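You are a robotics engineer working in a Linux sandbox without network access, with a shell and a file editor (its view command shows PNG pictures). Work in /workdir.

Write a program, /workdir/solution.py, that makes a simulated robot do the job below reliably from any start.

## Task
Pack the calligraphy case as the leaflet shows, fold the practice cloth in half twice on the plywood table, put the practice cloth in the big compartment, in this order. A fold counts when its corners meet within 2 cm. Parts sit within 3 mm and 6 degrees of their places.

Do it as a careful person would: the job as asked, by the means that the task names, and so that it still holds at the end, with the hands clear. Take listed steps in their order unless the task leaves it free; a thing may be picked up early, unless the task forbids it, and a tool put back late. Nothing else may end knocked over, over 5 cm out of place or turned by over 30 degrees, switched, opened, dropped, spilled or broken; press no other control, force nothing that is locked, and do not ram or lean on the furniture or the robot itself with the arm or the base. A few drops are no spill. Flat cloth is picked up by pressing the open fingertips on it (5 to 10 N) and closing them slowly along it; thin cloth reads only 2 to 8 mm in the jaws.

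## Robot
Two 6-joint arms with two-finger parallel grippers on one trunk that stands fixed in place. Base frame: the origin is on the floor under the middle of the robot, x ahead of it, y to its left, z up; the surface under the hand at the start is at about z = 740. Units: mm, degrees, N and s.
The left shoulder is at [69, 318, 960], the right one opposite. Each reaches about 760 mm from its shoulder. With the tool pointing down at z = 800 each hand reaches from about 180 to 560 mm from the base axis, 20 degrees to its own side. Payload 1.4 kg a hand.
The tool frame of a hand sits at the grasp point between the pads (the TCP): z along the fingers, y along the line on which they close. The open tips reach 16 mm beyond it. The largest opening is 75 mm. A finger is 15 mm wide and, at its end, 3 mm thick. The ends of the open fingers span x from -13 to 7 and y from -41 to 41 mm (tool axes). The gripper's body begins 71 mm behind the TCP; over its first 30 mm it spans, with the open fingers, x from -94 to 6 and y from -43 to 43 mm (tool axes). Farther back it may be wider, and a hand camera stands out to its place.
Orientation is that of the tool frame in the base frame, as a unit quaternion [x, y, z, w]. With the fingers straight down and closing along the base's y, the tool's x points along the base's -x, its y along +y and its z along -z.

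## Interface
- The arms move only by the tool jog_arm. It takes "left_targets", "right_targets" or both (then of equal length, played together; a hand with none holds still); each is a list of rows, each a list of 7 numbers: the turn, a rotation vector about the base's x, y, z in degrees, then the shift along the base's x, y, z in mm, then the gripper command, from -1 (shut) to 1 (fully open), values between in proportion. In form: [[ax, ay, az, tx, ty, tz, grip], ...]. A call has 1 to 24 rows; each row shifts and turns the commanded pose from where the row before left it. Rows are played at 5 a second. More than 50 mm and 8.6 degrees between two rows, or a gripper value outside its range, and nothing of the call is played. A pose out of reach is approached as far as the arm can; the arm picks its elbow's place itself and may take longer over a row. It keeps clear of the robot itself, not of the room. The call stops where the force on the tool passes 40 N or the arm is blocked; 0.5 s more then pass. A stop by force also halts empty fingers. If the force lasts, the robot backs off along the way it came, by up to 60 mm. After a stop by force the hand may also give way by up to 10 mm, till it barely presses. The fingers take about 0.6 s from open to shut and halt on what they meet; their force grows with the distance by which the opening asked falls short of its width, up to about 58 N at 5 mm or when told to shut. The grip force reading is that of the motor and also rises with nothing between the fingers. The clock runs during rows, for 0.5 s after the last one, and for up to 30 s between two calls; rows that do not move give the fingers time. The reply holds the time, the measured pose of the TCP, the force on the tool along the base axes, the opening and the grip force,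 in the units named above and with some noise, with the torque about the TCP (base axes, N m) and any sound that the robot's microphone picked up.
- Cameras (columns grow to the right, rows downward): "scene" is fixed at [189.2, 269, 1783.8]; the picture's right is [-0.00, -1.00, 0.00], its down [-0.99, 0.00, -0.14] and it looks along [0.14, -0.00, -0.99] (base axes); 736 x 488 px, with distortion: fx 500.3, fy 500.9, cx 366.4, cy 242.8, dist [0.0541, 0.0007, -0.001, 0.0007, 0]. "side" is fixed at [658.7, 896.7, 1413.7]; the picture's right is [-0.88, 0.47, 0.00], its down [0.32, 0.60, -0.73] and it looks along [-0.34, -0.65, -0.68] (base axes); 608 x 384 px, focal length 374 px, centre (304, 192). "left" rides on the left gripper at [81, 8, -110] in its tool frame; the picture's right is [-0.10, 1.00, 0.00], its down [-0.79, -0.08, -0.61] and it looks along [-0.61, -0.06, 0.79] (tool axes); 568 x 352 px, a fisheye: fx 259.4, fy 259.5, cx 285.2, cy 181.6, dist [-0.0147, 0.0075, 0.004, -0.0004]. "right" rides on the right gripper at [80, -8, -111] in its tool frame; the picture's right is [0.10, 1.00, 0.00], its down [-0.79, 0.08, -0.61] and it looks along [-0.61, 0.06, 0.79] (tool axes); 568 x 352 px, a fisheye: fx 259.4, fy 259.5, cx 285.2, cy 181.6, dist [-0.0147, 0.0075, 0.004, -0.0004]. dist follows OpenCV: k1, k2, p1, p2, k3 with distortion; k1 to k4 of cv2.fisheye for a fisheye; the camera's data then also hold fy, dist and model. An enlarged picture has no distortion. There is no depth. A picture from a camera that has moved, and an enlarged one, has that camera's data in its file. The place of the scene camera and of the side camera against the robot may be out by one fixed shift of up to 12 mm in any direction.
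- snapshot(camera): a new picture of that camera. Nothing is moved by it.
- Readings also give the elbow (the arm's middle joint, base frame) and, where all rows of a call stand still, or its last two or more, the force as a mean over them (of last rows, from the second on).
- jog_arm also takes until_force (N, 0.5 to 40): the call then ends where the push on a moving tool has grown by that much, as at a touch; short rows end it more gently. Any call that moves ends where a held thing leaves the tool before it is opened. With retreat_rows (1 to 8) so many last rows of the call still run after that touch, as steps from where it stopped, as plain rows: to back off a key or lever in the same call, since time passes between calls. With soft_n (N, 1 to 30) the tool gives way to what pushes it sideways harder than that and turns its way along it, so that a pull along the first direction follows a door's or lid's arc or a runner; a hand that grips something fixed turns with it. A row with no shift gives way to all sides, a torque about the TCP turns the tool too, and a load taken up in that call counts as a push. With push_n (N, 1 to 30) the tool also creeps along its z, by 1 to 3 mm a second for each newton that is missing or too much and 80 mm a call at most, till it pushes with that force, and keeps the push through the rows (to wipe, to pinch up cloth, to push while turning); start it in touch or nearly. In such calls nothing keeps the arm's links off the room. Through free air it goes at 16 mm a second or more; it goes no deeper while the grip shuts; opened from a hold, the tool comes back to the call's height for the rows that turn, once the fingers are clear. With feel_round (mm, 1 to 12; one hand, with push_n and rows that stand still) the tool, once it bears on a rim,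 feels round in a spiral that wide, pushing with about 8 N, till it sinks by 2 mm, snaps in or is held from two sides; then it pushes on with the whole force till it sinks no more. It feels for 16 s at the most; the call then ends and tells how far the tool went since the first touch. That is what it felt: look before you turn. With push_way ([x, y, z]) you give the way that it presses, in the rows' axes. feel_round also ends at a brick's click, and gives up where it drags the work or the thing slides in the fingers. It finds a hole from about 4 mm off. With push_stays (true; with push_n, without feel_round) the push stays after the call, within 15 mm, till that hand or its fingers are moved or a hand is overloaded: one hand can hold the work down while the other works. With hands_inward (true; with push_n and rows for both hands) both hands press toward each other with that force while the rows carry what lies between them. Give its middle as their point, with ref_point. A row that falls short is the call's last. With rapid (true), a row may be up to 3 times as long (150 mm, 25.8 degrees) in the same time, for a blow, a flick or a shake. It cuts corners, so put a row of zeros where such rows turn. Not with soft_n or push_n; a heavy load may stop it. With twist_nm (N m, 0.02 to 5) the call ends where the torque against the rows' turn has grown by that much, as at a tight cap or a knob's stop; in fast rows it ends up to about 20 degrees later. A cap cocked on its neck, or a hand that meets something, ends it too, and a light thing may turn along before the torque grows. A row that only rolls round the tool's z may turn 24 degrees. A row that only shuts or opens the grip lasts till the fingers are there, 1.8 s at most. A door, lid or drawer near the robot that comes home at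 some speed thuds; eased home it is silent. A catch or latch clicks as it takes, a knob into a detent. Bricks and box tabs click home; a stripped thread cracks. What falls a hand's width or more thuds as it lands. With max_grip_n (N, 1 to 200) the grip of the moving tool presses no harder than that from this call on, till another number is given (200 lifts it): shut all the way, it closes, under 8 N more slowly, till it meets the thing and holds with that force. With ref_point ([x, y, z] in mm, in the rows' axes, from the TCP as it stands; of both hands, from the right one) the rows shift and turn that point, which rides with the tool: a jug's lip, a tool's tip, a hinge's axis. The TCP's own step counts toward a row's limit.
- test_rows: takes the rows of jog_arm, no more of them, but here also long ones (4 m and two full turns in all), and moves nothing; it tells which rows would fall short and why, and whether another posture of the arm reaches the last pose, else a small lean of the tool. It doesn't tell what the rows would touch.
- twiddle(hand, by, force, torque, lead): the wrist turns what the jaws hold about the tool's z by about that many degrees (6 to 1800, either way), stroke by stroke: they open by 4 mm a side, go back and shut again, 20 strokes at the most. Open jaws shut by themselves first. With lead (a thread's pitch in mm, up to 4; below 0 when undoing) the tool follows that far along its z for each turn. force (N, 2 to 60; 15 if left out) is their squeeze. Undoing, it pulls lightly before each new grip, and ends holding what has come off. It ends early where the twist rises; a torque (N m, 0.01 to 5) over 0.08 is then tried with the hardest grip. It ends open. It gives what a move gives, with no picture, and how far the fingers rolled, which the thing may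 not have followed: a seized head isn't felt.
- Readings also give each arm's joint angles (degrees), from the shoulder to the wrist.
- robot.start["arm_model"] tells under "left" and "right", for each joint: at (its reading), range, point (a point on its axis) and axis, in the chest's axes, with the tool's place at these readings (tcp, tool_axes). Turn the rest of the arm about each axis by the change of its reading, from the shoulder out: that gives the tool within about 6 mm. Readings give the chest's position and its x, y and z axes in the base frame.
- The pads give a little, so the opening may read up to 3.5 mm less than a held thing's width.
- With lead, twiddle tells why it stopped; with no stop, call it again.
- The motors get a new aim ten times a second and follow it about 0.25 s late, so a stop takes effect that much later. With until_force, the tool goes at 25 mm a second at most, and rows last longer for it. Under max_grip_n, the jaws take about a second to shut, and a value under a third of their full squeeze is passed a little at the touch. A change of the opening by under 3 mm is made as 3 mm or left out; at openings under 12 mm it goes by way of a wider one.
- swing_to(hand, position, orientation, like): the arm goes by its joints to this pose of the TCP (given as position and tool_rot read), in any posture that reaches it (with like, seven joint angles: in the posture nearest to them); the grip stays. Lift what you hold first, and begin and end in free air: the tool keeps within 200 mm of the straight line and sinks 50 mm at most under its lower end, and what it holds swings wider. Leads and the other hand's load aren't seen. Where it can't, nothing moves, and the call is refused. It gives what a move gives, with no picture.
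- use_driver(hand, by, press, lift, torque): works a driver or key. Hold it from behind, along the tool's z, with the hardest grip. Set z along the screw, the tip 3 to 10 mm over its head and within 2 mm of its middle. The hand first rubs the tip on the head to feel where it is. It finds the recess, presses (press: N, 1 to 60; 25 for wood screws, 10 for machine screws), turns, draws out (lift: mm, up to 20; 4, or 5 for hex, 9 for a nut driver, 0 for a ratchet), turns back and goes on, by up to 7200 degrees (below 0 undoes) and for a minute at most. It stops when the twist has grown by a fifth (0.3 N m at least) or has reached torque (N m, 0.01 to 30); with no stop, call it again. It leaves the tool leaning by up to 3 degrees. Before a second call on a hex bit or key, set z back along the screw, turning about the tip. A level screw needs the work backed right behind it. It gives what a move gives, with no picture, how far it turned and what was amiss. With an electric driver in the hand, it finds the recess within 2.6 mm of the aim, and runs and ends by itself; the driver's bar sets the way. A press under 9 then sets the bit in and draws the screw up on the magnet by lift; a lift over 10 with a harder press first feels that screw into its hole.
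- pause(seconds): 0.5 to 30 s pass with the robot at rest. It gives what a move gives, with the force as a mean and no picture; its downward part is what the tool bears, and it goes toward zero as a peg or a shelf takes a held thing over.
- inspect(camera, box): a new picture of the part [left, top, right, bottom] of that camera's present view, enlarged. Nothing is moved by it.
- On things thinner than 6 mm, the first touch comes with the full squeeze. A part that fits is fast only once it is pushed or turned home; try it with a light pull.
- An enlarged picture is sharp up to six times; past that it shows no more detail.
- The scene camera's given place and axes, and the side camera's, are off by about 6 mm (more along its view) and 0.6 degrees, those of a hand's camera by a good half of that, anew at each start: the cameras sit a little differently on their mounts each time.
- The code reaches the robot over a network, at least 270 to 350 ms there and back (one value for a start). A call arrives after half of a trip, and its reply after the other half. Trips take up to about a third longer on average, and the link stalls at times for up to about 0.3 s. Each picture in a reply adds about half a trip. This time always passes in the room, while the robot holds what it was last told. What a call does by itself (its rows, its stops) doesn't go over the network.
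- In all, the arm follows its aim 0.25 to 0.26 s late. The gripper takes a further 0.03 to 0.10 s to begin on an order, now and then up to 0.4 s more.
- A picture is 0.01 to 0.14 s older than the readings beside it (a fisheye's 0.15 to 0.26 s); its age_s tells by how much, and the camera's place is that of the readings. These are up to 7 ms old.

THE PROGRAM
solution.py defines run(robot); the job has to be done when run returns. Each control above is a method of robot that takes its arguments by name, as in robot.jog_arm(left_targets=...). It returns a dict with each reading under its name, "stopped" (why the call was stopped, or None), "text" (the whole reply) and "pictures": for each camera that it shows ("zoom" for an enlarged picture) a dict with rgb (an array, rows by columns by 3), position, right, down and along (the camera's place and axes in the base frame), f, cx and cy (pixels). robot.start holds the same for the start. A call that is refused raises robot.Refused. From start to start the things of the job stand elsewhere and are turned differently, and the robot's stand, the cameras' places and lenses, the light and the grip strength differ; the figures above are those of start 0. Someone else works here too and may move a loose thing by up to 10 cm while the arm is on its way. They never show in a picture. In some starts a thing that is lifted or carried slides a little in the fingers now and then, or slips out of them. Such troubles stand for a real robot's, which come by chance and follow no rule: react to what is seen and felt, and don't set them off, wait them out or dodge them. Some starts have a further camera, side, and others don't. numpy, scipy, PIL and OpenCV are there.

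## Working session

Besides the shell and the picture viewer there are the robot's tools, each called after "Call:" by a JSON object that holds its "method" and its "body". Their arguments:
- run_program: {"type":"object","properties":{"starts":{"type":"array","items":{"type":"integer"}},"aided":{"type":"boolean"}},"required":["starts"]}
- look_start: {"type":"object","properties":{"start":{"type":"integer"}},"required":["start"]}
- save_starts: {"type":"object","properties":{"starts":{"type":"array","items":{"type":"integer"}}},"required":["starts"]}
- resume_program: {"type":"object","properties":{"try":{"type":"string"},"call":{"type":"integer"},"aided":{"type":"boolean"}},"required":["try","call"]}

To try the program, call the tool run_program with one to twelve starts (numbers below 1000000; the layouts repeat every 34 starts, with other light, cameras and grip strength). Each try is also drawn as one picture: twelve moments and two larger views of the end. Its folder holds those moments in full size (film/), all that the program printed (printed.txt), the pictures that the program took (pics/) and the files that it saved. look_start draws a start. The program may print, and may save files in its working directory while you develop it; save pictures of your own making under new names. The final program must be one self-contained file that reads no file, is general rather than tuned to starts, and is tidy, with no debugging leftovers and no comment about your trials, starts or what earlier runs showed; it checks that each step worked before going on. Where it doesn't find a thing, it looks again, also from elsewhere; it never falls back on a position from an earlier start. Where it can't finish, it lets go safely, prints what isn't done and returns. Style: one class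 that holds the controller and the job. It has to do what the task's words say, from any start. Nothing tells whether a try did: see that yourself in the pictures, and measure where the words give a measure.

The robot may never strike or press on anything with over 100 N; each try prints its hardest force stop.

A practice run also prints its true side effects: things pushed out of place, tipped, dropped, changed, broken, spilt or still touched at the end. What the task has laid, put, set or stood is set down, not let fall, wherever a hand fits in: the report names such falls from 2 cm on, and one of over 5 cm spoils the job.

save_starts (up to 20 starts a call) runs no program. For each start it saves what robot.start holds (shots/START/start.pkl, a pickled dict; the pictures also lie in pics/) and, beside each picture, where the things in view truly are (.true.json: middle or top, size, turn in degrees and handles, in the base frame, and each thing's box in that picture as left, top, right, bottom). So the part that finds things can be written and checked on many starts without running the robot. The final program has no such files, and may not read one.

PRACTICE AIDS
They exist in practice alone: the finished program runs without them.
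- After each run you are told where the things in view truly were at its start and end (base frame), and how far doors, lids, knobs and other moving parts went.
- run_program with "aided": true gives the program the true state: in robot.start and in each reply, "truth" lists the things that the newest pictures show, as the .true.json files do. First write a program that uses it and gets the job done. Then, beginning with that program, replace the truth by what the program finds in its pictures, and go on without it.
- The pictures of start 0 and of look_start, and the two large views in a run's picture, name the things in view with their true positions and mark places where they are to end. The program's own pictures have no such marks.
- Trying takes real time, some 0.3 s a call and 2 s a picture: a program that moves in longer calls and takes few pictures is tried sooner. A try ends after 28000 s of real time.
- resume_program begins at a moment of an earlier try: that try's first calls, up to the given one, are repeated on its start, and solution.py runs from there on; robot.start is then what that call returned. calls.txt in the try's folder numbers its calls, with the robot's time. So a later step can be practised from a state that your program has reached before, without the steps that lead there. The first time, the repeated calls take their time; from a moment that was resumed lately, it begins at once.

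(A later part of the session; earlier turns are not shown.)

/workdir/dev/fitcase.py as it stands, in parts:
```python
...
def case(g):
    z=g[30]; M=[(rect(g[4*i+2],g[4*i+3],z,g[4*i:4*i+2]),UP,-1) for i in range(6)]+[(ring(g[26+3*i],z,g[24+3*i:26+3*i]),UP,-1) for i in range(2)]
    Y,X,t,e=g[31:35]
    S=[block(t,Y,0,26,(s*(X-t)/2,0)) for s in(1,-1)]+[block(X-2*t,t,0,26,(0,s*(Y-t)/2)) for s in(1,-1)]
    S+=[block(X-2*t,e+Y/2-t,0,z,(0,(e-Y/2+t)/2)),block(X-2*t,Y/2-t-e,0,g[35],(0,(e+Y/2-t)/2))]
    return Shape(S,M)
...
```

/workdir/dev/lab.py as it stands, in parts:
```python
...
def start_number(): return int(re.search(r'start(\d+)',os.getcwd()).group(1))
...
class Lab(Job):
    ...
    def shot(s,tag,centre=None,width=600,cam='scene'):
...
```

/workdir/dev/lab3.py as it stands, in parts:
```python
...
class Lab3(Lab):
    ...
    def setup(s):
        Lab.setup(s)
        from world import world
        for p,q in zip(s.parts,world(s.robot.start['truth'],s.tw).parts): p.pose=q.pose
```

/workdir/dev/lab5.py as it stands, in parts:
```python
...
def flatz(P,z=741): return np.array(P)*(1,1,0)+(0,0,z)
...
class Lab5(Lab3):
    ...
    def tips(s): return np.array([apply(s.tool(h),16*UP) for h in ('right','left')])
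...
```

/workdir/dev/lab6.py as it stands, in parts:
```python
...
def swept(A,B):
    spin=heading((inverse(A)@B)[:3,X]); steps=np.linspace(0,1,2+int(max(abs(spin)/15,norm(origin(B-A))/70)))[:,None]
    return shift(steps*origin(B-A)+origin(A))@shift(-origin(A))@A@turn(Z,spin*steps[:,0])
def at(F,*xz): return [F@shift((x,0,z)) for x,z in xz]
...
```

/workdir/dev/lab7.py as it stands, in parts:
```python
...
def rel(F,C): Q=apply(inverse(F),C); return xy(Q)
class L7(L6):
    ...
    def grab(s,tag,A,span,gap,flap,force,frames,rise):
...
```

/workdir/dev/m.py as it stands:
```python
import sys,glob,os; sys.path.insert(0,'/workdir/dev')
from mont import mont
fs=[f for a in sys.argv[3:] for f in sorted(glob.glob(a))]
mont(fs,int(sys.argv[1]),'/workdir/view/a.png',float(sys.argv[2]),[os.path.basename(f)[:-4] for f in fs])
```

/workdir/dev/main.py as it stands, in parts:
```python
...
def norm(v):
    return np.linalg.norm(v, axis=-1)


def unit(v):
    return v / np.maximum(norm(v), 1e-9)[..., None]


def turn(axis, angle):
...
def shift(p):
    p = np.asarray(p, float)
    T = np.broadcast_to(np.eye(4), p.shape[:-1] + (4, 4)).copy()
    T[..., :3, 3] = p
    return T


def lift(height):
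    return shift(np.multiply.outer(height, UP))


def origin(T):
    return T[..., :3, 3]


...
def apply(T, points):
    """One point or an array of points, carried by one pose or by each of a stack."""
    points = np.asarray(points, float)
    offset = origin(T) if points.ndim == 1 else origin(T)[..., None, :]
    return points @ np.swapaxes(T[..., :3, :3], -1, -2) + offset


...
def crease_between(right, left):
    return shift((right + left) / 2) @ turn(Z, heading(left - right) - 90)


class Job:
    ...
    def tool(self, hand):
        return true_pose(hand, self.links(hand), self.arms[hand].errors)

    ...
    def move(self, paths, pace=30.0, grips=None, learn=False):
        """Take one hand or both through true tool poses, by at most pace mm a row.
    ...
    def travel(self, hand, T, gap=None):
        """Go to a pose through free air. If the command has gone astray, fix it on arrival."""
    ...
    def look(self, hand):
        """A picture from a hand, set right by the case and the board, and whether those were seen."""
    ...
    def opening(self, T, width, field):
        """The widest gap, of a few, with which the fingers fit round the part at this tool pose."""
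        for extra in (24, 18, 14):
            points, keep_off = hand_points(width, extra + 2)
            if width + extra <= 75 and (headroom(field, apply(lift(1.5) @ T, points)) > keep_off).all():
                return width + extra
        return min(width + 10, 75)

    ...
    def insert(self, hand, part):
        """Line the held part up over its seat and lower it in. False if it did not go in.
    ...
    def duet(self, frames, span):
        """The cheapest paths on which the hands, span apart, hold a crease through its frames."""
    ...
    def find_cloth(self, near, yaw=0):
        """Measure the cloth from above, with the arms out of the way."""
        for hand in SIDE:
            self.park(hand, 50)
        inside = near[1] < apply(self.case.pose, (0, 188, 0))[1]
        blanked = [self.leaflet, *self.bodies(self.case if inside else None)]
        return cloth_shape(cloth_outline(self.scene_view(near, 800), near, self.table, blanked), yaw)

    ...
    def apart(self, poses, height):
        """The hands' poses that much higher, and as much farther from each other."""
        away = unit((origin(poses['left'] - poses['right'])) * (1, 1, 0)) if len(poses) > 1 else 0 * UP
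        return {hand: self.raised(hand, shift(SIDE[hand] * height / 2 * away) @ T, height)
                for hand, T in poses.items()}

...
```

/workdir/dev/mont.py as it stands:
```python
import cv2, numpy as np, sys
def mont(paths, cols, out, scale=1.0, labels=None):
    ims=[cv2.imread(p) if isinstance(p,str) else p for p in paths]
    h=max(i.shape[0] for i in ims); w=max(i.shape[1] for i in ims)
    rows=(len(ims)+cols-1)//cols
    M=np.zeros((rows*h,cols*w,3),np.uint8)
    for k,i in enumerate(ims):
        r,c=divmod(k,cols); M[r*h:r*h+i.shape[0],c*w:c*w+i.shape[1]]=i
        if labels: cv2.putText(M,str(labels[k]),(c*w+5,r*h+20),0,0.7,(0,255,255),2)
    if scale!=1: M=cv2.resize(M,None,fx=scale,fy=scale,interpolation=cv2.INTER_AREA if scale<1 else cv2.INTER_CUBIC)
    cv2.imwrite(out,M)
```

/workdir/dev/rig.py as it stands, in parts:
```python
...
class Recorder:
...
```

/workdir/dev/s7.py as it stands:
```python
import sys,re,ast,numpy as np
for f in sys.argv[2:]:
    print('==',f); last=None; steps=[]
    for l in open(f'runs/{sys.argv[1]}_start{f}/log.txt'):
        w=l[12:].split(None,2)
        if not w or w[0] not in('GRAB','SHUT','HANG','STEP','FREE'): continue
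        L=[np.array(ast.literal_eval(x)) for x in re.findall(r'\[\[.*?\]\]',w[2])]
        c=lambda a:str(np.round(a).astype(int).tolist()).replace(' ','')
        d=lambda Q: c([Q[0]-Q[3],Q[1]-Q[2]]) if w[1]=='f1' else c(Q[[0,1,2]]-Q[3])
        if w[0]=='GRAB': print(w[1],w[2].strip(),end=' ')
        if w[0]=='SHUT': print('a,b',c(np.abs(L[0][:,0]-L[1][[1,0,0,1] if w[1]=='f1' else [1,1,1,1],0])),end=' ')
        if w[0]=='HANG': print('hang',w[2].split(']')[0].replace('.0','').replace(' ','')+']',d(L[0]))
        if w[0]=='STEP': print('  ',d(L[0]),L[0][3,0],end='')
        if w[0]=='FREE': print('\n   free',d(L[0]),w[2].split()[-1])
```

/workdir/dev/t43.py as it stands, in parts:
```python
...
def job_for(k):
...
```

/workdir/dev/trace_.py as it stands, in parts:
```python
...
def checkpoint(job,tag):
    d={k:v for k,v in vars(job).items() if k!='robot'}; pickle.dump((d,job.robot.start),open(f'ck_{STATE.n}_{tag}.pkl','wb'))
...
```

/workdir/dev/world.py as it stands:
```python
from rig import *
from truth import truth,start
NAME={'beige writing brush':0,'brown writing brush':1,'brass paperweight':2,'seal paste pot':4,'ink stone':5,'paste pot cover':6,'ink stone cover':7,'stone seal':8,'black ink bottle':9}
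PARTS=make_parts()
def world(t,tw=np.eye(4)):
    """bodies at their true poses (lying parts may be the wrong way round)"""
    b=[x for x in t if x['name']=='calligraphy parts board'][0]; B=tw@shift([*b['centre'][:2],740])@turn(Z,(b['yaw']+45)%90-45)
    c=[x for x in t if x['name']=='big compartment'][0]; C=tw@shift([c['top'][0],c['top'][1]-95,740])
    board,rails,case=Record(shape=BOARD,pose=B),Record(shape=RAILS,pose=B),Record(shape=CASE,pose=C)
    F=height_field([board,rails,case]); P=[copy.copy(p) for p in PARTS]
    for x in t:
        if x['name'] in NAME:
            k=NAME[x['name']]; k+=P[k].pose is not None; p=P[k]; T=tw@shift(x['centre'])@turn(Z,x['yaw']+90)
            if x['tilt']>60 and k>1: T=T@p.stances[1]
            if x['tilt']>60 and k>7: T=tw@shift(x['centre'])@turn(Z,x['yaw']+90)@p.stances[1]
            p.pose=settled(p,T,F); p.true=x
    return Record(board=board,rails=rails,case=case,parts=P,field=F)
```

View /workdir/view/a.png

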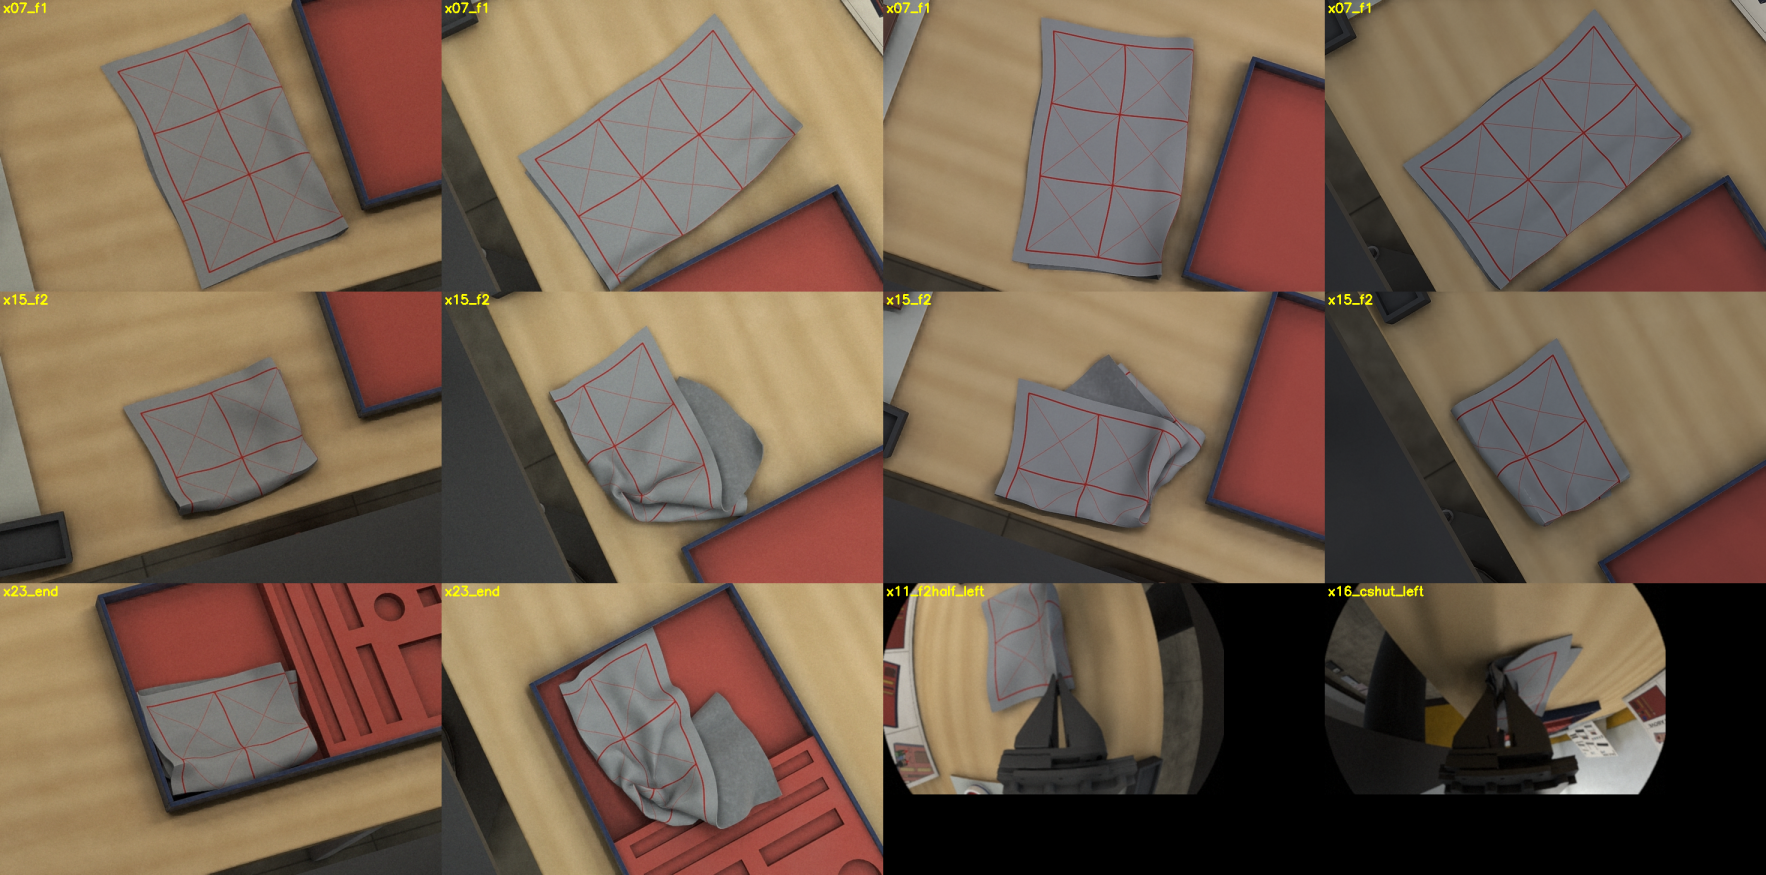

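```bash
cd /workdir; grep PLAN runs/029_start105/log.txt runs/029_start3/log.txt | cut -d: -f2- | cut -c13-220 | sed 's/, /,/g'; cat > dev/t61.py <<'E'
from t43 import *
from lab7 import swept,at
def frames(F,E,h,roll,z):
    R=turn(Y,-roll)
    return np.array([F@lift(2+28*np.sin(np.radians(roll)))@R,lift(35)@F@R,*swept(lift(h+38)@F,E@shift((h+15,0,h+30))),*at(E,(h+5,h+12),(h-30,h-12)),E@shift((h/3,0,h/2))@turn(Y,-roll*.7),E@lift(z)@R])
seen=set()
for k in [3,7,9,16,29,32]:
    j=job_for(k); cx,cy=origin(j.case.pose)[:2].round(); out=[]
    for roll in (0,25,40,55):
      for x in (290,350):
        E2=shift((max(cx-130,x),cy+188+140,741)); r=j.duet(frames(E2,shift((max(cx-70,x-10),cy+95,745)),95,roll,22),124); out.append('%.0f'%r.cost)
    print(k,(int(cx),int(cy)),*out,flush=True)
E
cd dev; time python t61.py
```

```text
PLAN f1 51 {'left': [(89,4),(89,4),(49,9),(11,14),(9,11),(8,20)],'right': [(89,9),(92,17),(47,17),(6,40),(6,22),(10,9)]}
PLAN f2 89 {'left': [(96,34),(96,34),(90,34),(90,34)],'right': [(96,25),(96,25),(90,25),(90,25)]}
PLAN c 132 {'left': [(-84,29),(-84,29),(-87,30),(-89,29),(-89,29)],'right': [(95,35),(88,36),(85,36),(83,36),(97,36)]}
PLAN f1 51 {'left': [(89,4),(89,4),(49,9),(10,11),(9,11),(9,11)],'right': [(89,10),(91,17),(46,17),(6,40),(8,20),(10,19)]}
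PLAN f2 103 {'left': [(97,29),(97,29),(90,29),(90,29)],'right': [(97,35),(97,35),(90,35),(90,35)]}
PLAN c 124 {'left': [(-80,14),(-80,19),(-86,19),(-94,26),(-90,19)],'right': [(99,45),(99,40),(93,40),(89,35),(89,40)]}
3 (398, -190) 97 97 inf 98 inf 154 inf inf
7 (348, -90) 102 98 inf 102 inf 140 inf inf
9 (348, -290) 97 98 141 99 inf 128 inf inf
16 (498, -190) 104 104 105 105 146 146 inf inf
29 (398, -90) 102 97 159 102 inf 140 inf inf
32 (448, -240) 103 98 104 99 inf 137 inf inf
real	0m18.167s
user	0m16.252s
sys	0m1.815s
```

```bash
cd /workdir; cat > dev/lab8.py <<'E'
from lab7 import *
class L8(L7):
    def route_(s,F,E,d,h,drag,z,roll=0):
        far=h+drag; R=lambda k:turn(Y,d*roll*k)
        return [lift(h/2)@F@R(.5),*swept(lift(h+38)@F,E@shift((-d*(far+15),0,h+30))),*at(E,(-d*(far+5),h+12),(-d*(far-30),h-12)),E@shift((-d*(drag/2+h/2-14),0,h/2+4))@R(.6),E@lift(z)@R(1)]
    def finish(s,tag,P,E):
        s.move({k:P[k][:-4] for k in P},18); s.robot.pause(seconds=1); G=s.c(tag+' hang'); t=s.tips()
        log('HANG',tag,(t[:,2].mean()-G[:,2]).round().tolist(),rel(shift(t.mean(0))@shift(-origin(E))@E,G))
        s.move({k:P[k][-4:-1] for k in P},10); C=s.c(tag+' half'); log('STEP',tag,rel(E,C))
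        for k in P: s.shot(tag+'half_'+k,cam=k)
        s.move({k:P[k][-1] for k in P},10); C=s.c(tag+' step'); log('STEP',tag,rel(E,C),'tips',rel(E,s.tips()))
        for k in P: s.shot(tag+'down_'+k,cam=k)
        opening(s,30); poses={h:s.tool(h) for h in SIDE}; clear=s.apart(poses,80); s.move({h:[T@lift(-25),clear[h]] for h,T in poses.items()},12)
        C=s.c(tag+' free'); log('FREE',tag,rel(E,C),'spread',round(norm(C[:,None]-C).max()))
    def lay(s,tag,F,E,d,span,h,gap,force,drag,z,roll=0):
        P=s.grab(tag,F@shift((-gap/2,0,0)),span,gap,0,force,s.route_(F,E,d,h,drag,z,roll),0); log('SHUT',tag,rel(F,s.shut),'tips',rel(F,s.shut_tips)); s.finish(tag,P,E)
    def fold1(j,gap,force,off,drag,z,th=-80):
        cx,cy=origin(j.case.pose)[:2]; c=j.find_cloth(origin(j.case.pose)+(16,359,0)); K=c.corners; j.c('flat')
        F=crease_between(K[:,0].mean(0),K[:,1].mean(0))@shift((-off,0,0)); span=norm(K[0,1]-K[0,0])-32; s_,c_=abs(np.sin(np.radians(th))),np.cos(np.radians(th))
        j.H=shift((max(cx-170,215)+(274*s_+171*c_)/2,cy+188+30+(274*c_+171*s_)/2,741))@turn(Z,th); j.th=th
        j.lay('f1',F,j.H@shift((65,0,0)),1,span,172-gap/2+off,gap,force,drag,z); j.see('f1',origin(j.H),th); checkpoint(j,'half')
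    def fold2(j,gap,force,inset,off,drag,z,roll):
        cx,cy=origin(j.case.pose)[:2]; c=j.find_cloth(origin(j.H),j.th); K=c.corners; u=unit(K[1].mean(0)-K[0].mean(0))
        left,right=K[0].mean(0)+inset*u,K[1].mean(0)-16*u; span=norm(left-right); F=lift(2)@crease_between(right,left)@shift((off,0,0)); j.span=span
        j.E2=shift((350,cy+188+140,741)); log('SPAN',span)
        j.lay('f2',F,j.E2,-1,span,142-gap/2+off,gap,force,drag,z,roll); j.see('f2',apply(j.E2,(55,0,0)),0); checkpoint(j,'quarter')
    def cycle(s,tag,roll,gap,low,out,slide,z=20,E=None):
        c=s.find_cloth(apply(s.E2,(55,0,0)),0); K=c.corners; E=s.E2 if E is None else E
        S=c.frame@shift((-c.size[0]/2,0,0)); span=np.clip(c.size[1]-42,118,140); h=c.size[0]-30; R=turn(Y,-roll); s.c('before')
        F=S@shift((-out,0,low))@R@shift((gap/2,0,0)); F0=shift(flatz(origin(F)))@shift(-origin(S))@S
        plan=s.duet(np.array([F,lift(25)@F,*s.route_(F0,E,-1,h,10,z,roll)]),span)
        if not np.isfinite(plan.cost): log('GRAB',tag,'no plan'); return
        P={k:np.array(p) for k,p in plan.paths.items()}; poses={k:P[k][0] for k in P}
        for k,T in s.apart(poses,90).items(): s.travel(k,T,gap); s.look(k)
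        s.move({k:[lift(15)@T@lift(-40),T@lift(-25),T@lift(-8)] for k,T in poses.items()},10,learn=True); s.move(poses,4)
        for k in P: s.shot(tag+'open_'+k,cam=k)
        if slide:
            for g in np.linspace(gap,8,4)[1:]: s.move({k:shift(F[:3,0]*(gap-g)/2*slide)@poses[k] for k in P},3,{k:g/37.5-1 for k in P})
        opening(s,0,8); C=s.c(tag+' shut'); t=s.tips()
        for k in P: s.shot(tag+'shut_'+k,cam=k)
        s.move({k:[lift(2)@s.tool(k),P[k][1]] for k in P},8)
        log('GRAB',tag,(roll,gap,low,out,slide),c.size.round(),[s.arms[k].gap for k in('right','left')]); log('SHUT',tag,rel(F0,C),'tips',rel(F0,t))
        s.finish(tag,{k:P[k][2:] for k in P},E); s.see(tag,apply(E,(55,0,0)),0)
def guard(robot,work,cls=L8):
    j=cls(Recorder(robot)); STATE.job=j
    try: work(j)
    except Exception as e: log(traceback.format_exc()); print('FAILED',repr(e)[:100])
E
cat > solution.py <<'E'
import sys; sys.path.insert(0,'/workdir/dev')
from lab8 import *
V=[(0,50,12,8,0),(25,56,2,6,0),(0,66,9,8,1),(40,56,2,4,0),(0,40,20,4,0),(25,70,2,6,0)]
def work(j):
    j.setup(); v=start_number()//34%4
    j.fold1(*[(50,10,8,10,20),(50,10,8,25,26),(50,10,9,10,16),(50,10,9,0,20)][v])
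    j.fold2(*[(56,14,22,7,10,22,0),(56,14,22,7,10,22,25),(64,14,22,7,20,22,40),(50,18,22,7,20,28,0)][v])
    for k in range(4): j.cycle(f'c{k}',*V[(k+[0,1,3,4][v])%6])
def run(robot): guard(robot,work)
E
python -c "import solution"
```

```text
(no output)
```

Call:
{"method": "run_program", "body": {"starts": [3,37,71,105], "aided": true}}

```text
start 3: the program ran to its end; ended at 431 s after 227 calls; force stops 0; side effects: none; picture: runs/030_start3/film.png
truly, at the start (base frame, mm): beige writing brush middle [413.0, 528.0, 764.0], turned -90.0 degrees; brass paperweight middle [498.0, 610.0, 749.0], turned -85.0 degrees; brown writing brush middle [413.0, 488.0, 764.0], turned -90.0 degrees; brass paperweight middle [529.0, 567.0, 758.0], turned -81.0 degrees; ink stone middle [238.0, 375.0, 758.0], turned -5.0 degrees; black ink bottle middle [486.0, 443.0, 782.0], turned -90.0 degrees; stone seal middle [558.0, 520.0, 777.0], turned 13.0 degrees; seal paste pot middle [512.0, 383.0, 760.0], turned 121.0 degrees; ink stone cover middle [408.0, 405.0, 757.0], turned -90.0 degrees; paste pot cover middle [548.0, 467.0, 763.0], turned -90.0 degrees; practice cloth middle [414.0, 170.0, 741.0], its own corners [[240.0, 314.0, 741.0], [237.0, 40.0, 741.0], [580.0, 32.0, 741.0], [583.0, 305.0, 741.0]], 100% lying open; plywood table top [598.0, 155.0, 740.0], turned 90.0 degrees; big compartment top [398.0, -95.0, 744.0], turned -90.0 degrees; calligraphy case middle [398.0, -190.0, 753.0], turned -90.0 degrees; calligraphy parts board middle [413.0, 475.0, 750.0], turned -90.0 degrees
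truly, at the end (base frame, mm): beige writing brush middle [413.0, 528.0, 764.0], turned -90.0 degrees; brass paperweight middle [498.0, 610.0, 749.0], turned -85.0 degrees; brown writing brush middle [413.0, 488.0, 764.0], turned -90.0 degrees; brass paperweight middle [529.0, 567.0, 758.0], turned -81.0 degrees; ink stone middle [238.0, 375.0, 758.0], turned -5.0 degrees; black ink bottle middle [486.0, 443.0, 782.0], turned -90.0 degrees; stone seal middle [558.0, 520.0, 777.0], turned 13.0 degrees; seal paste pot middle [512.0, 383.0, 760.0], turned 121.0 degrees; ink stone cover middle [408.0, 405.0, 757.0], turned -90.0 degrees; paste pot cover middle [548.0, 467.0, 763.0], turned -90.0 degrees; practice cloth middle [428.0, 119.0, 757.0], its own corners [[474.0, 234.0, 741.0], [494.0, 164.0, 741.0], [412.0, 32.0, 777.0], [489.0, 100.0, 741.0]], 31% lying open; plywood table top [598.0, 155.0, 740.0], turned 90.0 degrees; big compartment top [398.0, -95.0, 744.0], turned -90.0 degrees; letter rail middle [371.0, -602.0, 759.0], turned -90.0 degrees; blue letter tile middle [438.0, -539.0, 780.0], turned -90.0 degrees; orange letter tile middle [438.0, -581.0, 780.0], turned -90.0 degrees

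start 37: the program ran to its end; ended at 536 s after 270 calls; force stops 1, the hardest at 40 N; side effects: none; picture: runs/030_start37/film.png
truly, at the start (base frame, mm): beige writing brush middle [413.0, 528.0, 764.0], turned -90.0 degrees; brass paperweight middle [498.0, 610.0, 749.0], turned -85.0 degrees; brown writing brush middle [413.0, 488.0, 764.0], turned -90.0 degrees; brass paperweight middle [529.0, 567.0, 758.0], turned -81.0 degrees; ink stone middle [238.0, 375.0, 758.0], turned -5.0 degrees; black ink bottle middle [486.0, 443.0, 782.0], turned -90.0 degrees; stone seal middle [558.0, 520.0, 777.0], turned 13.0 degrees; seal paste pot middle [512.0, 383.0, 760.0], turned 121.0 degrees; ink stone cover middle [408.0, 405.0, 757.0], turned -90.0 degrees; paste pot cover middle [548.0, 467.0, 763.0], turned -90.0 degrees; practice cloth middle [414.0, 170.0, 741.0], its own corners [[240.0, 314.0, 741.0], [237.0, 40.0, 741.0], [580.0, 32.0, 741.0], [583.0, 305.0, 741.0]], 100% lying open; plywood table top [598.0, 155.0, 740.0], turned 90.0 degrees; big compartment top [398.0, -95.0, 744.0], turned -90.0 degrees; calligraphy parts board middle [413.0, 475.0, 750.0], turned -90.0 degrees; calligraphy case middle [398.0, -190.0, 753.0], turned -90.0 degrees
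truly, at the end (base frame, mm): beige writing brush middle [413.0, 528.0, 764.0], turned -90.0 degrees; brass paperweight middle [498.0, 610.0, 749.0], turned -85.0 degrees; brown writing brush middle [413.0, 488.0, 764.0], turned -90.0 degrees; brass paperweight middle [529.0, 567.0, 758.0], turned -81.0 degrees; ink stone middle [238.0, 375.0, 758.0], turned -5.0 degrees; black ink bottle middle [486.0, 443.0, 782.0], turned -90.0 degrees; stone seal middle [558.0, 520.0, 777.0], turned 13.0 degrees; seal paste pot middle [512.0, 383.0, 760.0], turned 121.0 degrees; ink stone cover middle [408.0, 405.0, 757.0], turned -90.0 degrees; paste pot cover middle [548.0, 467.0, 763.0], turned -90.0 degrees; practice cloth middle [414.0, 129.0, 749.0], its own corners [[452.0, 245.0, 742.0], [472.0, 231.0, 741.0], [466.0, 84.0, 741.0], [518.0, 89.0, 749.0]], 34% lying open; plywood table top [598.0, 155.0, 740.0], turned 90.0 degrees; big compartment top [398.0, -95.0, 744.0], turned -90.0 degrees; letter rail middle [371.0, -602.0, 759.0], turned -90.0 degrees; blue letter tile middle [438.0, -539.0, 780.0], turned -90.0 degrees; orange letter tile middle [438.0, -581.0, 780.0], turned -90.0 degrees

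start 71: the program ran to its end; ended at 512 s after 261 calls; force stops 1, the hardest at 40 N; side effects: none; picture: runs/030_start71/film.png
truly, at the start (base frame, mm): beige writing brush middle [413.0, 528.0, 764.0], turned -90.0 degrees; brass paperweight middle [498.0, 610.0, 749.0], turned -85.0 degrees; brown writing brush middle [413.0, 488.0, 764.0], turned -90.0 degrees; brass paperweight middle [529.0, 567.0, 758.0], turned -81.0 degrees; ink stone middle [238.0, 375.0, 758.0], turned -5.0 degrees; black ink bottle middle [486.0, 443.0, 782.0], turned -90.0 degrees; stone seal middle [558.0, 520.0, 777.0], turned 13.0 degrees; seal paste pot middle [512.0, 383.0, 760.0], turned 121.0 degrees; ink stone cover middle [408.0, 405.0, 757.0], turned -90.0 degrees; paste pot cover middle [548.0, 467.0, 763.0], turned -90.0 degrees; practice cloth middle [414.0, 169.0, 741.0], its own corners [[240.0, 314.0, 741.0], [237.0, 40.0, 741.0], [580.0, 32.0, 741.0], [583.0, 305.0, 741.0]], 100% lying open; plywood table top [598.0, 155.0, 740.0], turned 90.0 degrees; big compartment top [398.0, -95.0, 744.0], turned -90.0 degrees; calligraphy parts board middle [413.0, 475.0, 750.0], turned -90.0 degrees; calligraphy case middle [398.0, -190.0, 753.0], turned -90.0 degrees
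truly, at the end (base frame, mm): beige writing brush middle [413.0, 528.0, 764.0], turned -90.0 degrees; brass paperweight middle [498.0, 610.0, 749.0], turned -85.0 degrees; brown writing brush middle [413.0, 488.0, 764.0], turned -90.0 degrees; brass paperweight middle [529.0, 567.0, 758.0], turned -81.0 degrees; ink stone middle [238.0, 375.0, 758.0], turned -5.0 degrees; black ink bottle middle [486.0, 443.0, 782.0], turned -90.0 degrees; stone seal middle [558.0, 520.0, 777.0], turned 13.0 degrees; seal paste pot middle [512.0, 383.0, 760.0], turned 121.0 degrees; ink stone cover middle [408.0, 405.0, 757.0], turned -90.0 degrees; paste pot cover middle [548.0, 467.0, 763.0], turned -90.0 degrees; practice cloth middle [414.0, 89.0, 761.0], its own corners [[466.0, 86.0, 741.0], [394.0, 102.0, 741.0], [400.0, 69.0, 741.0], [409.0, 103.0, 741.0]], 15% lying open; plywood table top [598.0, 155.0, 740.0], turned 90.0 degrees; big compartment top [398.0, -95.0, 744.0], turned -90.0 degrees; letter rail middle [371.0, -602.0, 759.0], turned -90.0 degrees; blue letter tile middle [438.0, -539.0, 780.0], turned -90.0 degrees; orange letter tile middle [438.0, -581.0, 780.0], turned -90.0 degrees

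start 105: the program ran to its end; ended at 497 s after 254 calls; force stops 1, the hardest at 40 N; side effects: none; picture: runs/030_start105/film.png
truly, at the start (base frame, mm): beige writing brush middle [413.0, 528.0, 764.0], turned -90.0 degrees; brass paperweight middle [498.0, 610.0, 749.0], turned -85.0 degrees; brown writing brush middle [413.0, 488.0, 764.0], turned -90.0 degrees; brass paperweight middle [529.0, 567.0, 758.0], turned -81.0 degrees; ink stone middle [238.0, 375.0, 758.0], turned -5.0 degrees; black ink bottle middle [486.0, 443.0, 782.0], turned -90.0 degrees; stone seal middle [558.0, 520.0, 777.0], turned 13.0 degrees; seal paste pot middle [512.0, 383.0, 760.0], turned 121.0 degrees; ink stone cover middle [408.0, 405.0, 757.0], turned -90.0 degrees; paste pot cover middle [548.0, 467.0, 763.0], turned -90.0 degrees; practice cloth middle [414.0, 169.0, 741.0], its own corners [[240.0, 314.0, 741.0], [237.0, 40.0, 741.0], [580.0, 32.0, 741.0], [583.0, 305.0, 741.0]], 100% lying open; plywood table top [598.0, 155.0, 740.0], turned 90.0 degrees; big compartment top [398.0, -95.0, 744.0], turned -90.0 degrees; calligraphy parts board middle [413.0, 475.0, 750.0], turned -90.0 degrees; calligraphy case middle [398.0, -190.0, 753.0], turned -90.0 degrees
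truly, at the end (base frame, mm): beige writing brush middle [413.0, 528.0, 764.0], turned -90.0 degrees; brass paperweight middle [498.0, 610.0, 749.0], turned -85.0 degrees; brown writing brush middle [413.0, 488.0, 764.0], turned -90.0 degrees; brass paperweight middle [529.0, 567.0, 758.0], turned -81.0 degrees; ink stone middle [238.0, 375.0, 758.0], turned -5.0 degrees; black ink bottle middle [486.0, 443.0, 782.0], turned -90.0 degrees; stone seal middle [558.0, 520.0, 777.0], turned 13.0 degrees; seal paste pot middle [512.0, 383.0, 760.0], turned 121.0 degrees; ink stone cover middle [408.0, 405.0, 757.0], turned -90.0 degrees; paste pot cover middle [548.0, 467.0, 763.0], turned -90.0 degrees; practice cloth middle [386.0, 145.0, 746.0], its own corners [[472.0, 157.0, 742.0], [422.0, 246.0, 741.0], [469.0, 244.0, 741.0], [467.0, 186.0, 743.0]], 32% lying open; plywood table top [598.0, 155.0, 740.0], turned 90.0 degrees; big compartment top [398.0, -95.0, 744.0], turned -90.0 degrees; letter rail middle [371.0, -602.0, 759.0], turned -90.0 degrees; blue letter tile middle [438.0, -539.0, 780.0], turned -90.0 degrees; orange letter tile middle [438.0, -581.0, 780.0], turned -90.0 degrees
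```

```bash
cd /workdir; sed -i "s/print('\\\\n   free'/print('   free'/" dev/s7.py; python dev/s7.py 030 3 37 71 105 | cut -c1-200; grep -h -i "stopp\|STOP" runs/030_start*/log.txt | grep -v "left the tool" | cut -c1-160 | head -5; python dev/m.py 4 0.6 'runs/030_start*/x*_f2.png' 'runs/030_start*/x*_c0.png'
```

```text
== 3
f1 (50, 10) [2.3, 2.3] a,b [146,144,158,153] hang [154,150,159,149] [[-21,2],[-12,1]]
   [[-28,1],[-6,-2]] -132   [[-27,0],[-5,-2]] -118   free [[-27,0],[-5,-1]] 276
f2 (56, 14) [4.7, 11.2] a,b [109,117,117,112] hang [107,124,152,152] [[34,88],[2,74],[-41,-17]]
   [[-4,99],[-12,81],[-41,-12]] 130   [[-32,104],[-31,83],[-44,0]] 132   free [[-31,104],[-31,84],[-44,0]] 109
c0 (0, 50, 12, 8, 0) [173. 220.] [0.0, 0.0] a,b [126,125,104,149] hang [174,174,174,174] [[-33,105],[-32,84],[-45,1]]
   [[-32,106],[-32,85],[-45,2]] 133   [[-32,103],[-32,85],[-45,2]] 133   free [[-32,104],[-31,85],[-45,2]] 108
c1 (25, 56, 2, 6, 0) [175. 219.] [0.0, 2.0] a,b [107,121,104,149] hang [109,146,178,178] [[85,90],[77,71],[-24,-15]]
   [[-6,73],[31,99],[-23,-17]] 121   [[-45,92],[-18,113],[-22,-19]] 119   free [[-45,93],[-19,116],[-22,-18]] 134
c2 (0, 66, 9, 8, 1) [132. 174.] [4.0, 0.0] a,b [38,74,47,67] hang [136,136,84,136] [[-31,139],[-8,74],[-3,-32]]
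   [[-31,140],[-9,75],[-43,-29]] 151   [[-14,135],[5,64],[-86,-70]] 136   free [[-14,135],[5,64],[-78,-67]] 214
c3 no plan == 37
f1 (50, 10) [2.2, 2.2] a,b [143,145,157,153] hang [149,151,162,149] [[-15,1],[-12,2]]
   [[-14,3],[-13,4]] -158   [[-15,1],[-8,2]] -122   free [[-16,3],[-7,3]] 277
f2 (56, 14) [3.4, 10.7] a,b [109,117,122,107] hang [107,124,155,154] [[20,67],[-2,69],[-47,-7]]
   [[-26,78],[-33,70],[-55,-9]] 150   [[-41,74],[-32,67],[-45,-10]] 142   free [[-40,75],[-32,68],[-45,-9]] 87
c0 (25, 56, 2, 6, 0) [167. 195.] [2.2, 2.1] a,b [108,121,102,148] hang [111,142,172,166] [[18,104],[6,87],[-37,-38]]
   [[-33,106],[-27,93],[-46,-41]] 171   [[-53,108],[-32,92],[-30,-49]] 156   free [[-52,108],[-32,92],[-30,-49]] 159
c1 (0, 66, 9, 8, 1) [171. 199.] [3.1, 1.9] a,b [107,126,107,145] hang [98,147,175,152] [[-18,125],[-35,126],[-76,-20]]
   [[-51,142],[-45,144],[-52,-5]] 186   [[-54,153],[-30,150],[-22,3]] 159   free [[-56,153],[-32,148],[-24,1]] 163
c2 (40, 56, 2, 4, 0) [175. 202.] [1.6, 1.9] a,b [102,124,131,156] hang [115,147,180,180] [[1,154],[-9,135],[-63,4]]
   [[-64,152],[-60,142],[-70,-1]] 198   [[-67,156],[-46,142],[-52,-5]] 175   free [[-67,156],[-46,142],[-52,-5]] 170
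c3 (0, 40, 20, 4, 0) [183. 211.] [0.0, 0.0] a,b [112,131,117,169] hang [185,186,186,178] [[-66,155],[-46,141],[-52,-6]]
   [[-66,156],[-46,142],[-52,-5]] 175   [[-66,156],[-46,142],[-52,-5]] 175   free [[-66,156],[-46,142],[-52,-5]] 170
== 71
f1 (50, 10) [2.9, 2.9] a,b [145,147,156,155] hang [153,152,158,149] [[-1,4],[-25,3]]
   [[-12,6],[-35,5]] -155   [[-13,5],[-36,3]] -125   free [[-13,5],[-36,3]] 274
f2 (64, 14) [3.2, 3.2] a,b [102,115,124,97] hang [99,104,135,104] [[20,15],[-19,-1],[4,-20]]
   [[5,13],[-25,1],[16,-28]] 124   [[0,13],[-14,2],[16,-29]] 98   free [[-1,13],[-16,1],[20,-22]] 43
c0 (40, 56, 2, 4, 0) [147. 181.] [2.9, 2.6] a,b [112,99,133,113] hang [114,111,149,117] [[-1,15],[-11,16],[4,-11]]
   [[1,19],[-24,15],[12,-27]] 138   [[-3,17],[-9,9],[28,-21]] 107   free [[-2,17],[-9,10],[28,-20]] 48
c1 (0, 40, 20, 4, 0) [162. 181.] [1.4, 0.0] a,b [118,110,147,119] hang [166,166,166,166] [[42,10],[-19,-4],[12,-26]]
   [[40,7],[-19,-8],[7,-31]] 82   [[42,3],[-19,-11],[3,-37]] 77   free [[42,6],[-19,-11],[2,-38]] 63
c2 (25, 70, 2, 6, 0) [125. 155.] [0.0, 0.0] a,b [90,33,59,50] hang [130,130,129,130] [[42,6],[-19,-11],[2,-38]]
   [[42,6],[-19,-11],[2,-38]] 78   [[42,6],[-19,-11],[2,-38]] 78   free [[42,6],[-20,-11],[2,-38]] 64
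c3 (0, 50, 12, 8, 0) [134. 148.] [1.4, 0.0] a,b [75,33,65,42] hang [138,138,138,138] [[55,-9],[-16,1],[6,-31]]
   [[53,-11],[-18,-1],[3,-32]] 59   [[57,-16],[-15,1],[-10,-34]] 52   free [[57,-17],[-15,-1],[-9,-34]] 74
== 105
f1 (50, 10) [2.4, 2.4] a,b [136,147,159,163] hang [134,150,158,169] [[-5,25],[-10,24]]
   [[25,20],[-4,23]] -147   [[25,22],[-1,23]] -139   free [[25,22],[-1,23]] 297
f2 (50, 18) [5.9, 2.4] a,b [141,84,112,112] hang [138,106,127,121] [[8,-28],[-36,11],[-18,20]]
   [[31,-25],[-36,14],[-5,19]] 137   [[26,-25],[-37,15],[-6,19]] 102   free [[26,-24],[-37,15],[-7,19]] 74
c0 (0, 40, 20, 4, 0) [155. 197.] [1.8, 1.8] a,b [136,73,101,111] hang [130,114,122,121] [[54,-31],[-18,25],[-17,36]]
   [[14,-28],[-34,27],[-9,36]] 126   [[37,-30],[-34,30],[-7,37]] 106   free [[37,-29],[-33,30],[-7,37]] 91
c1 (25, 70, 2, 6, 0) [157. 207.] [3.1, 3.5] a,b [130,78,106,110] hang [123,85,108,112] [[-3,-33],[-18,35],[-15,46]]
   [[-1,-26],[-39,40],[-7,51]] 124   [[18,-27],[-35,42],[-6,49]] 106   free [[17,-25],[-36,43],[-6,49]] 86
c2 (0, 50, 12, 8, 0) [150. 212.] [2.8, 2.4] a,b [125,79,115,116] hang [128,105,126,127] [[6,-44],[-18,45],[-15,56]]
   [[10,-24],[-60,53],[-6,56]] 138   [[7,-34],[-47,48],[-2,49]] 116   free [[7,-34],[-47,48],[-1,49]] 98
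c3 (25, 56, 2, 6, 0) [149. 214.] [2.4, 2.4] a,b [128,78,124,122] hang [134,94,135,131] [[-4,-33],[-8,58],[1,61]]
   [[11,-26],[-54,59],[-2,59]] 141   [[6,-29],[-45,59],[2,58]] 120   free [[5,-29],[-46,59],[1,58]] 102
[ 83   153] STOP jog_arm time_s: 152.7 | left_position: [369.5, 193.0, 758.8] | left_tool_rot: [0.723, -0.636, 0.205, 0.175] | left_contact_force: [-0.5, 0.4, 1
[155   290] STOP jog_arm time_s: 290.4 | left_position: [348.2, 216.4, 770.8] | left_tool_rot: [0.722, 0.623, 0.0, 0.303] | left_contact_force: [-0.8, 0.5, 1.0]
[ 84   151] STOP jog_arm time_s: 151.0 | left_position: [386.0, 199.9, 759.2] | left_tool_rot: [0.661, 0.701, -0.172, 0.203] | left_contact_force: [-0.5, 0.2, 2
[ 49    78] STOP jog_arm time_s: 78.2 | left_position: [406.0, 290.6, 757.0] | left_tool_rot: [-0.679, 0.733, -0.032, -0.025] | left_contact_force: [-0.2, 0.8, 
[126   227] STOP jog_arm time_s: 227.3 | left_position: [335.4, 204.2, 768.9] | left_tool_rot: [0.703, 0.644, 0.011, 0.302] | left_contact_force: [0.4, -0.4, -2
```

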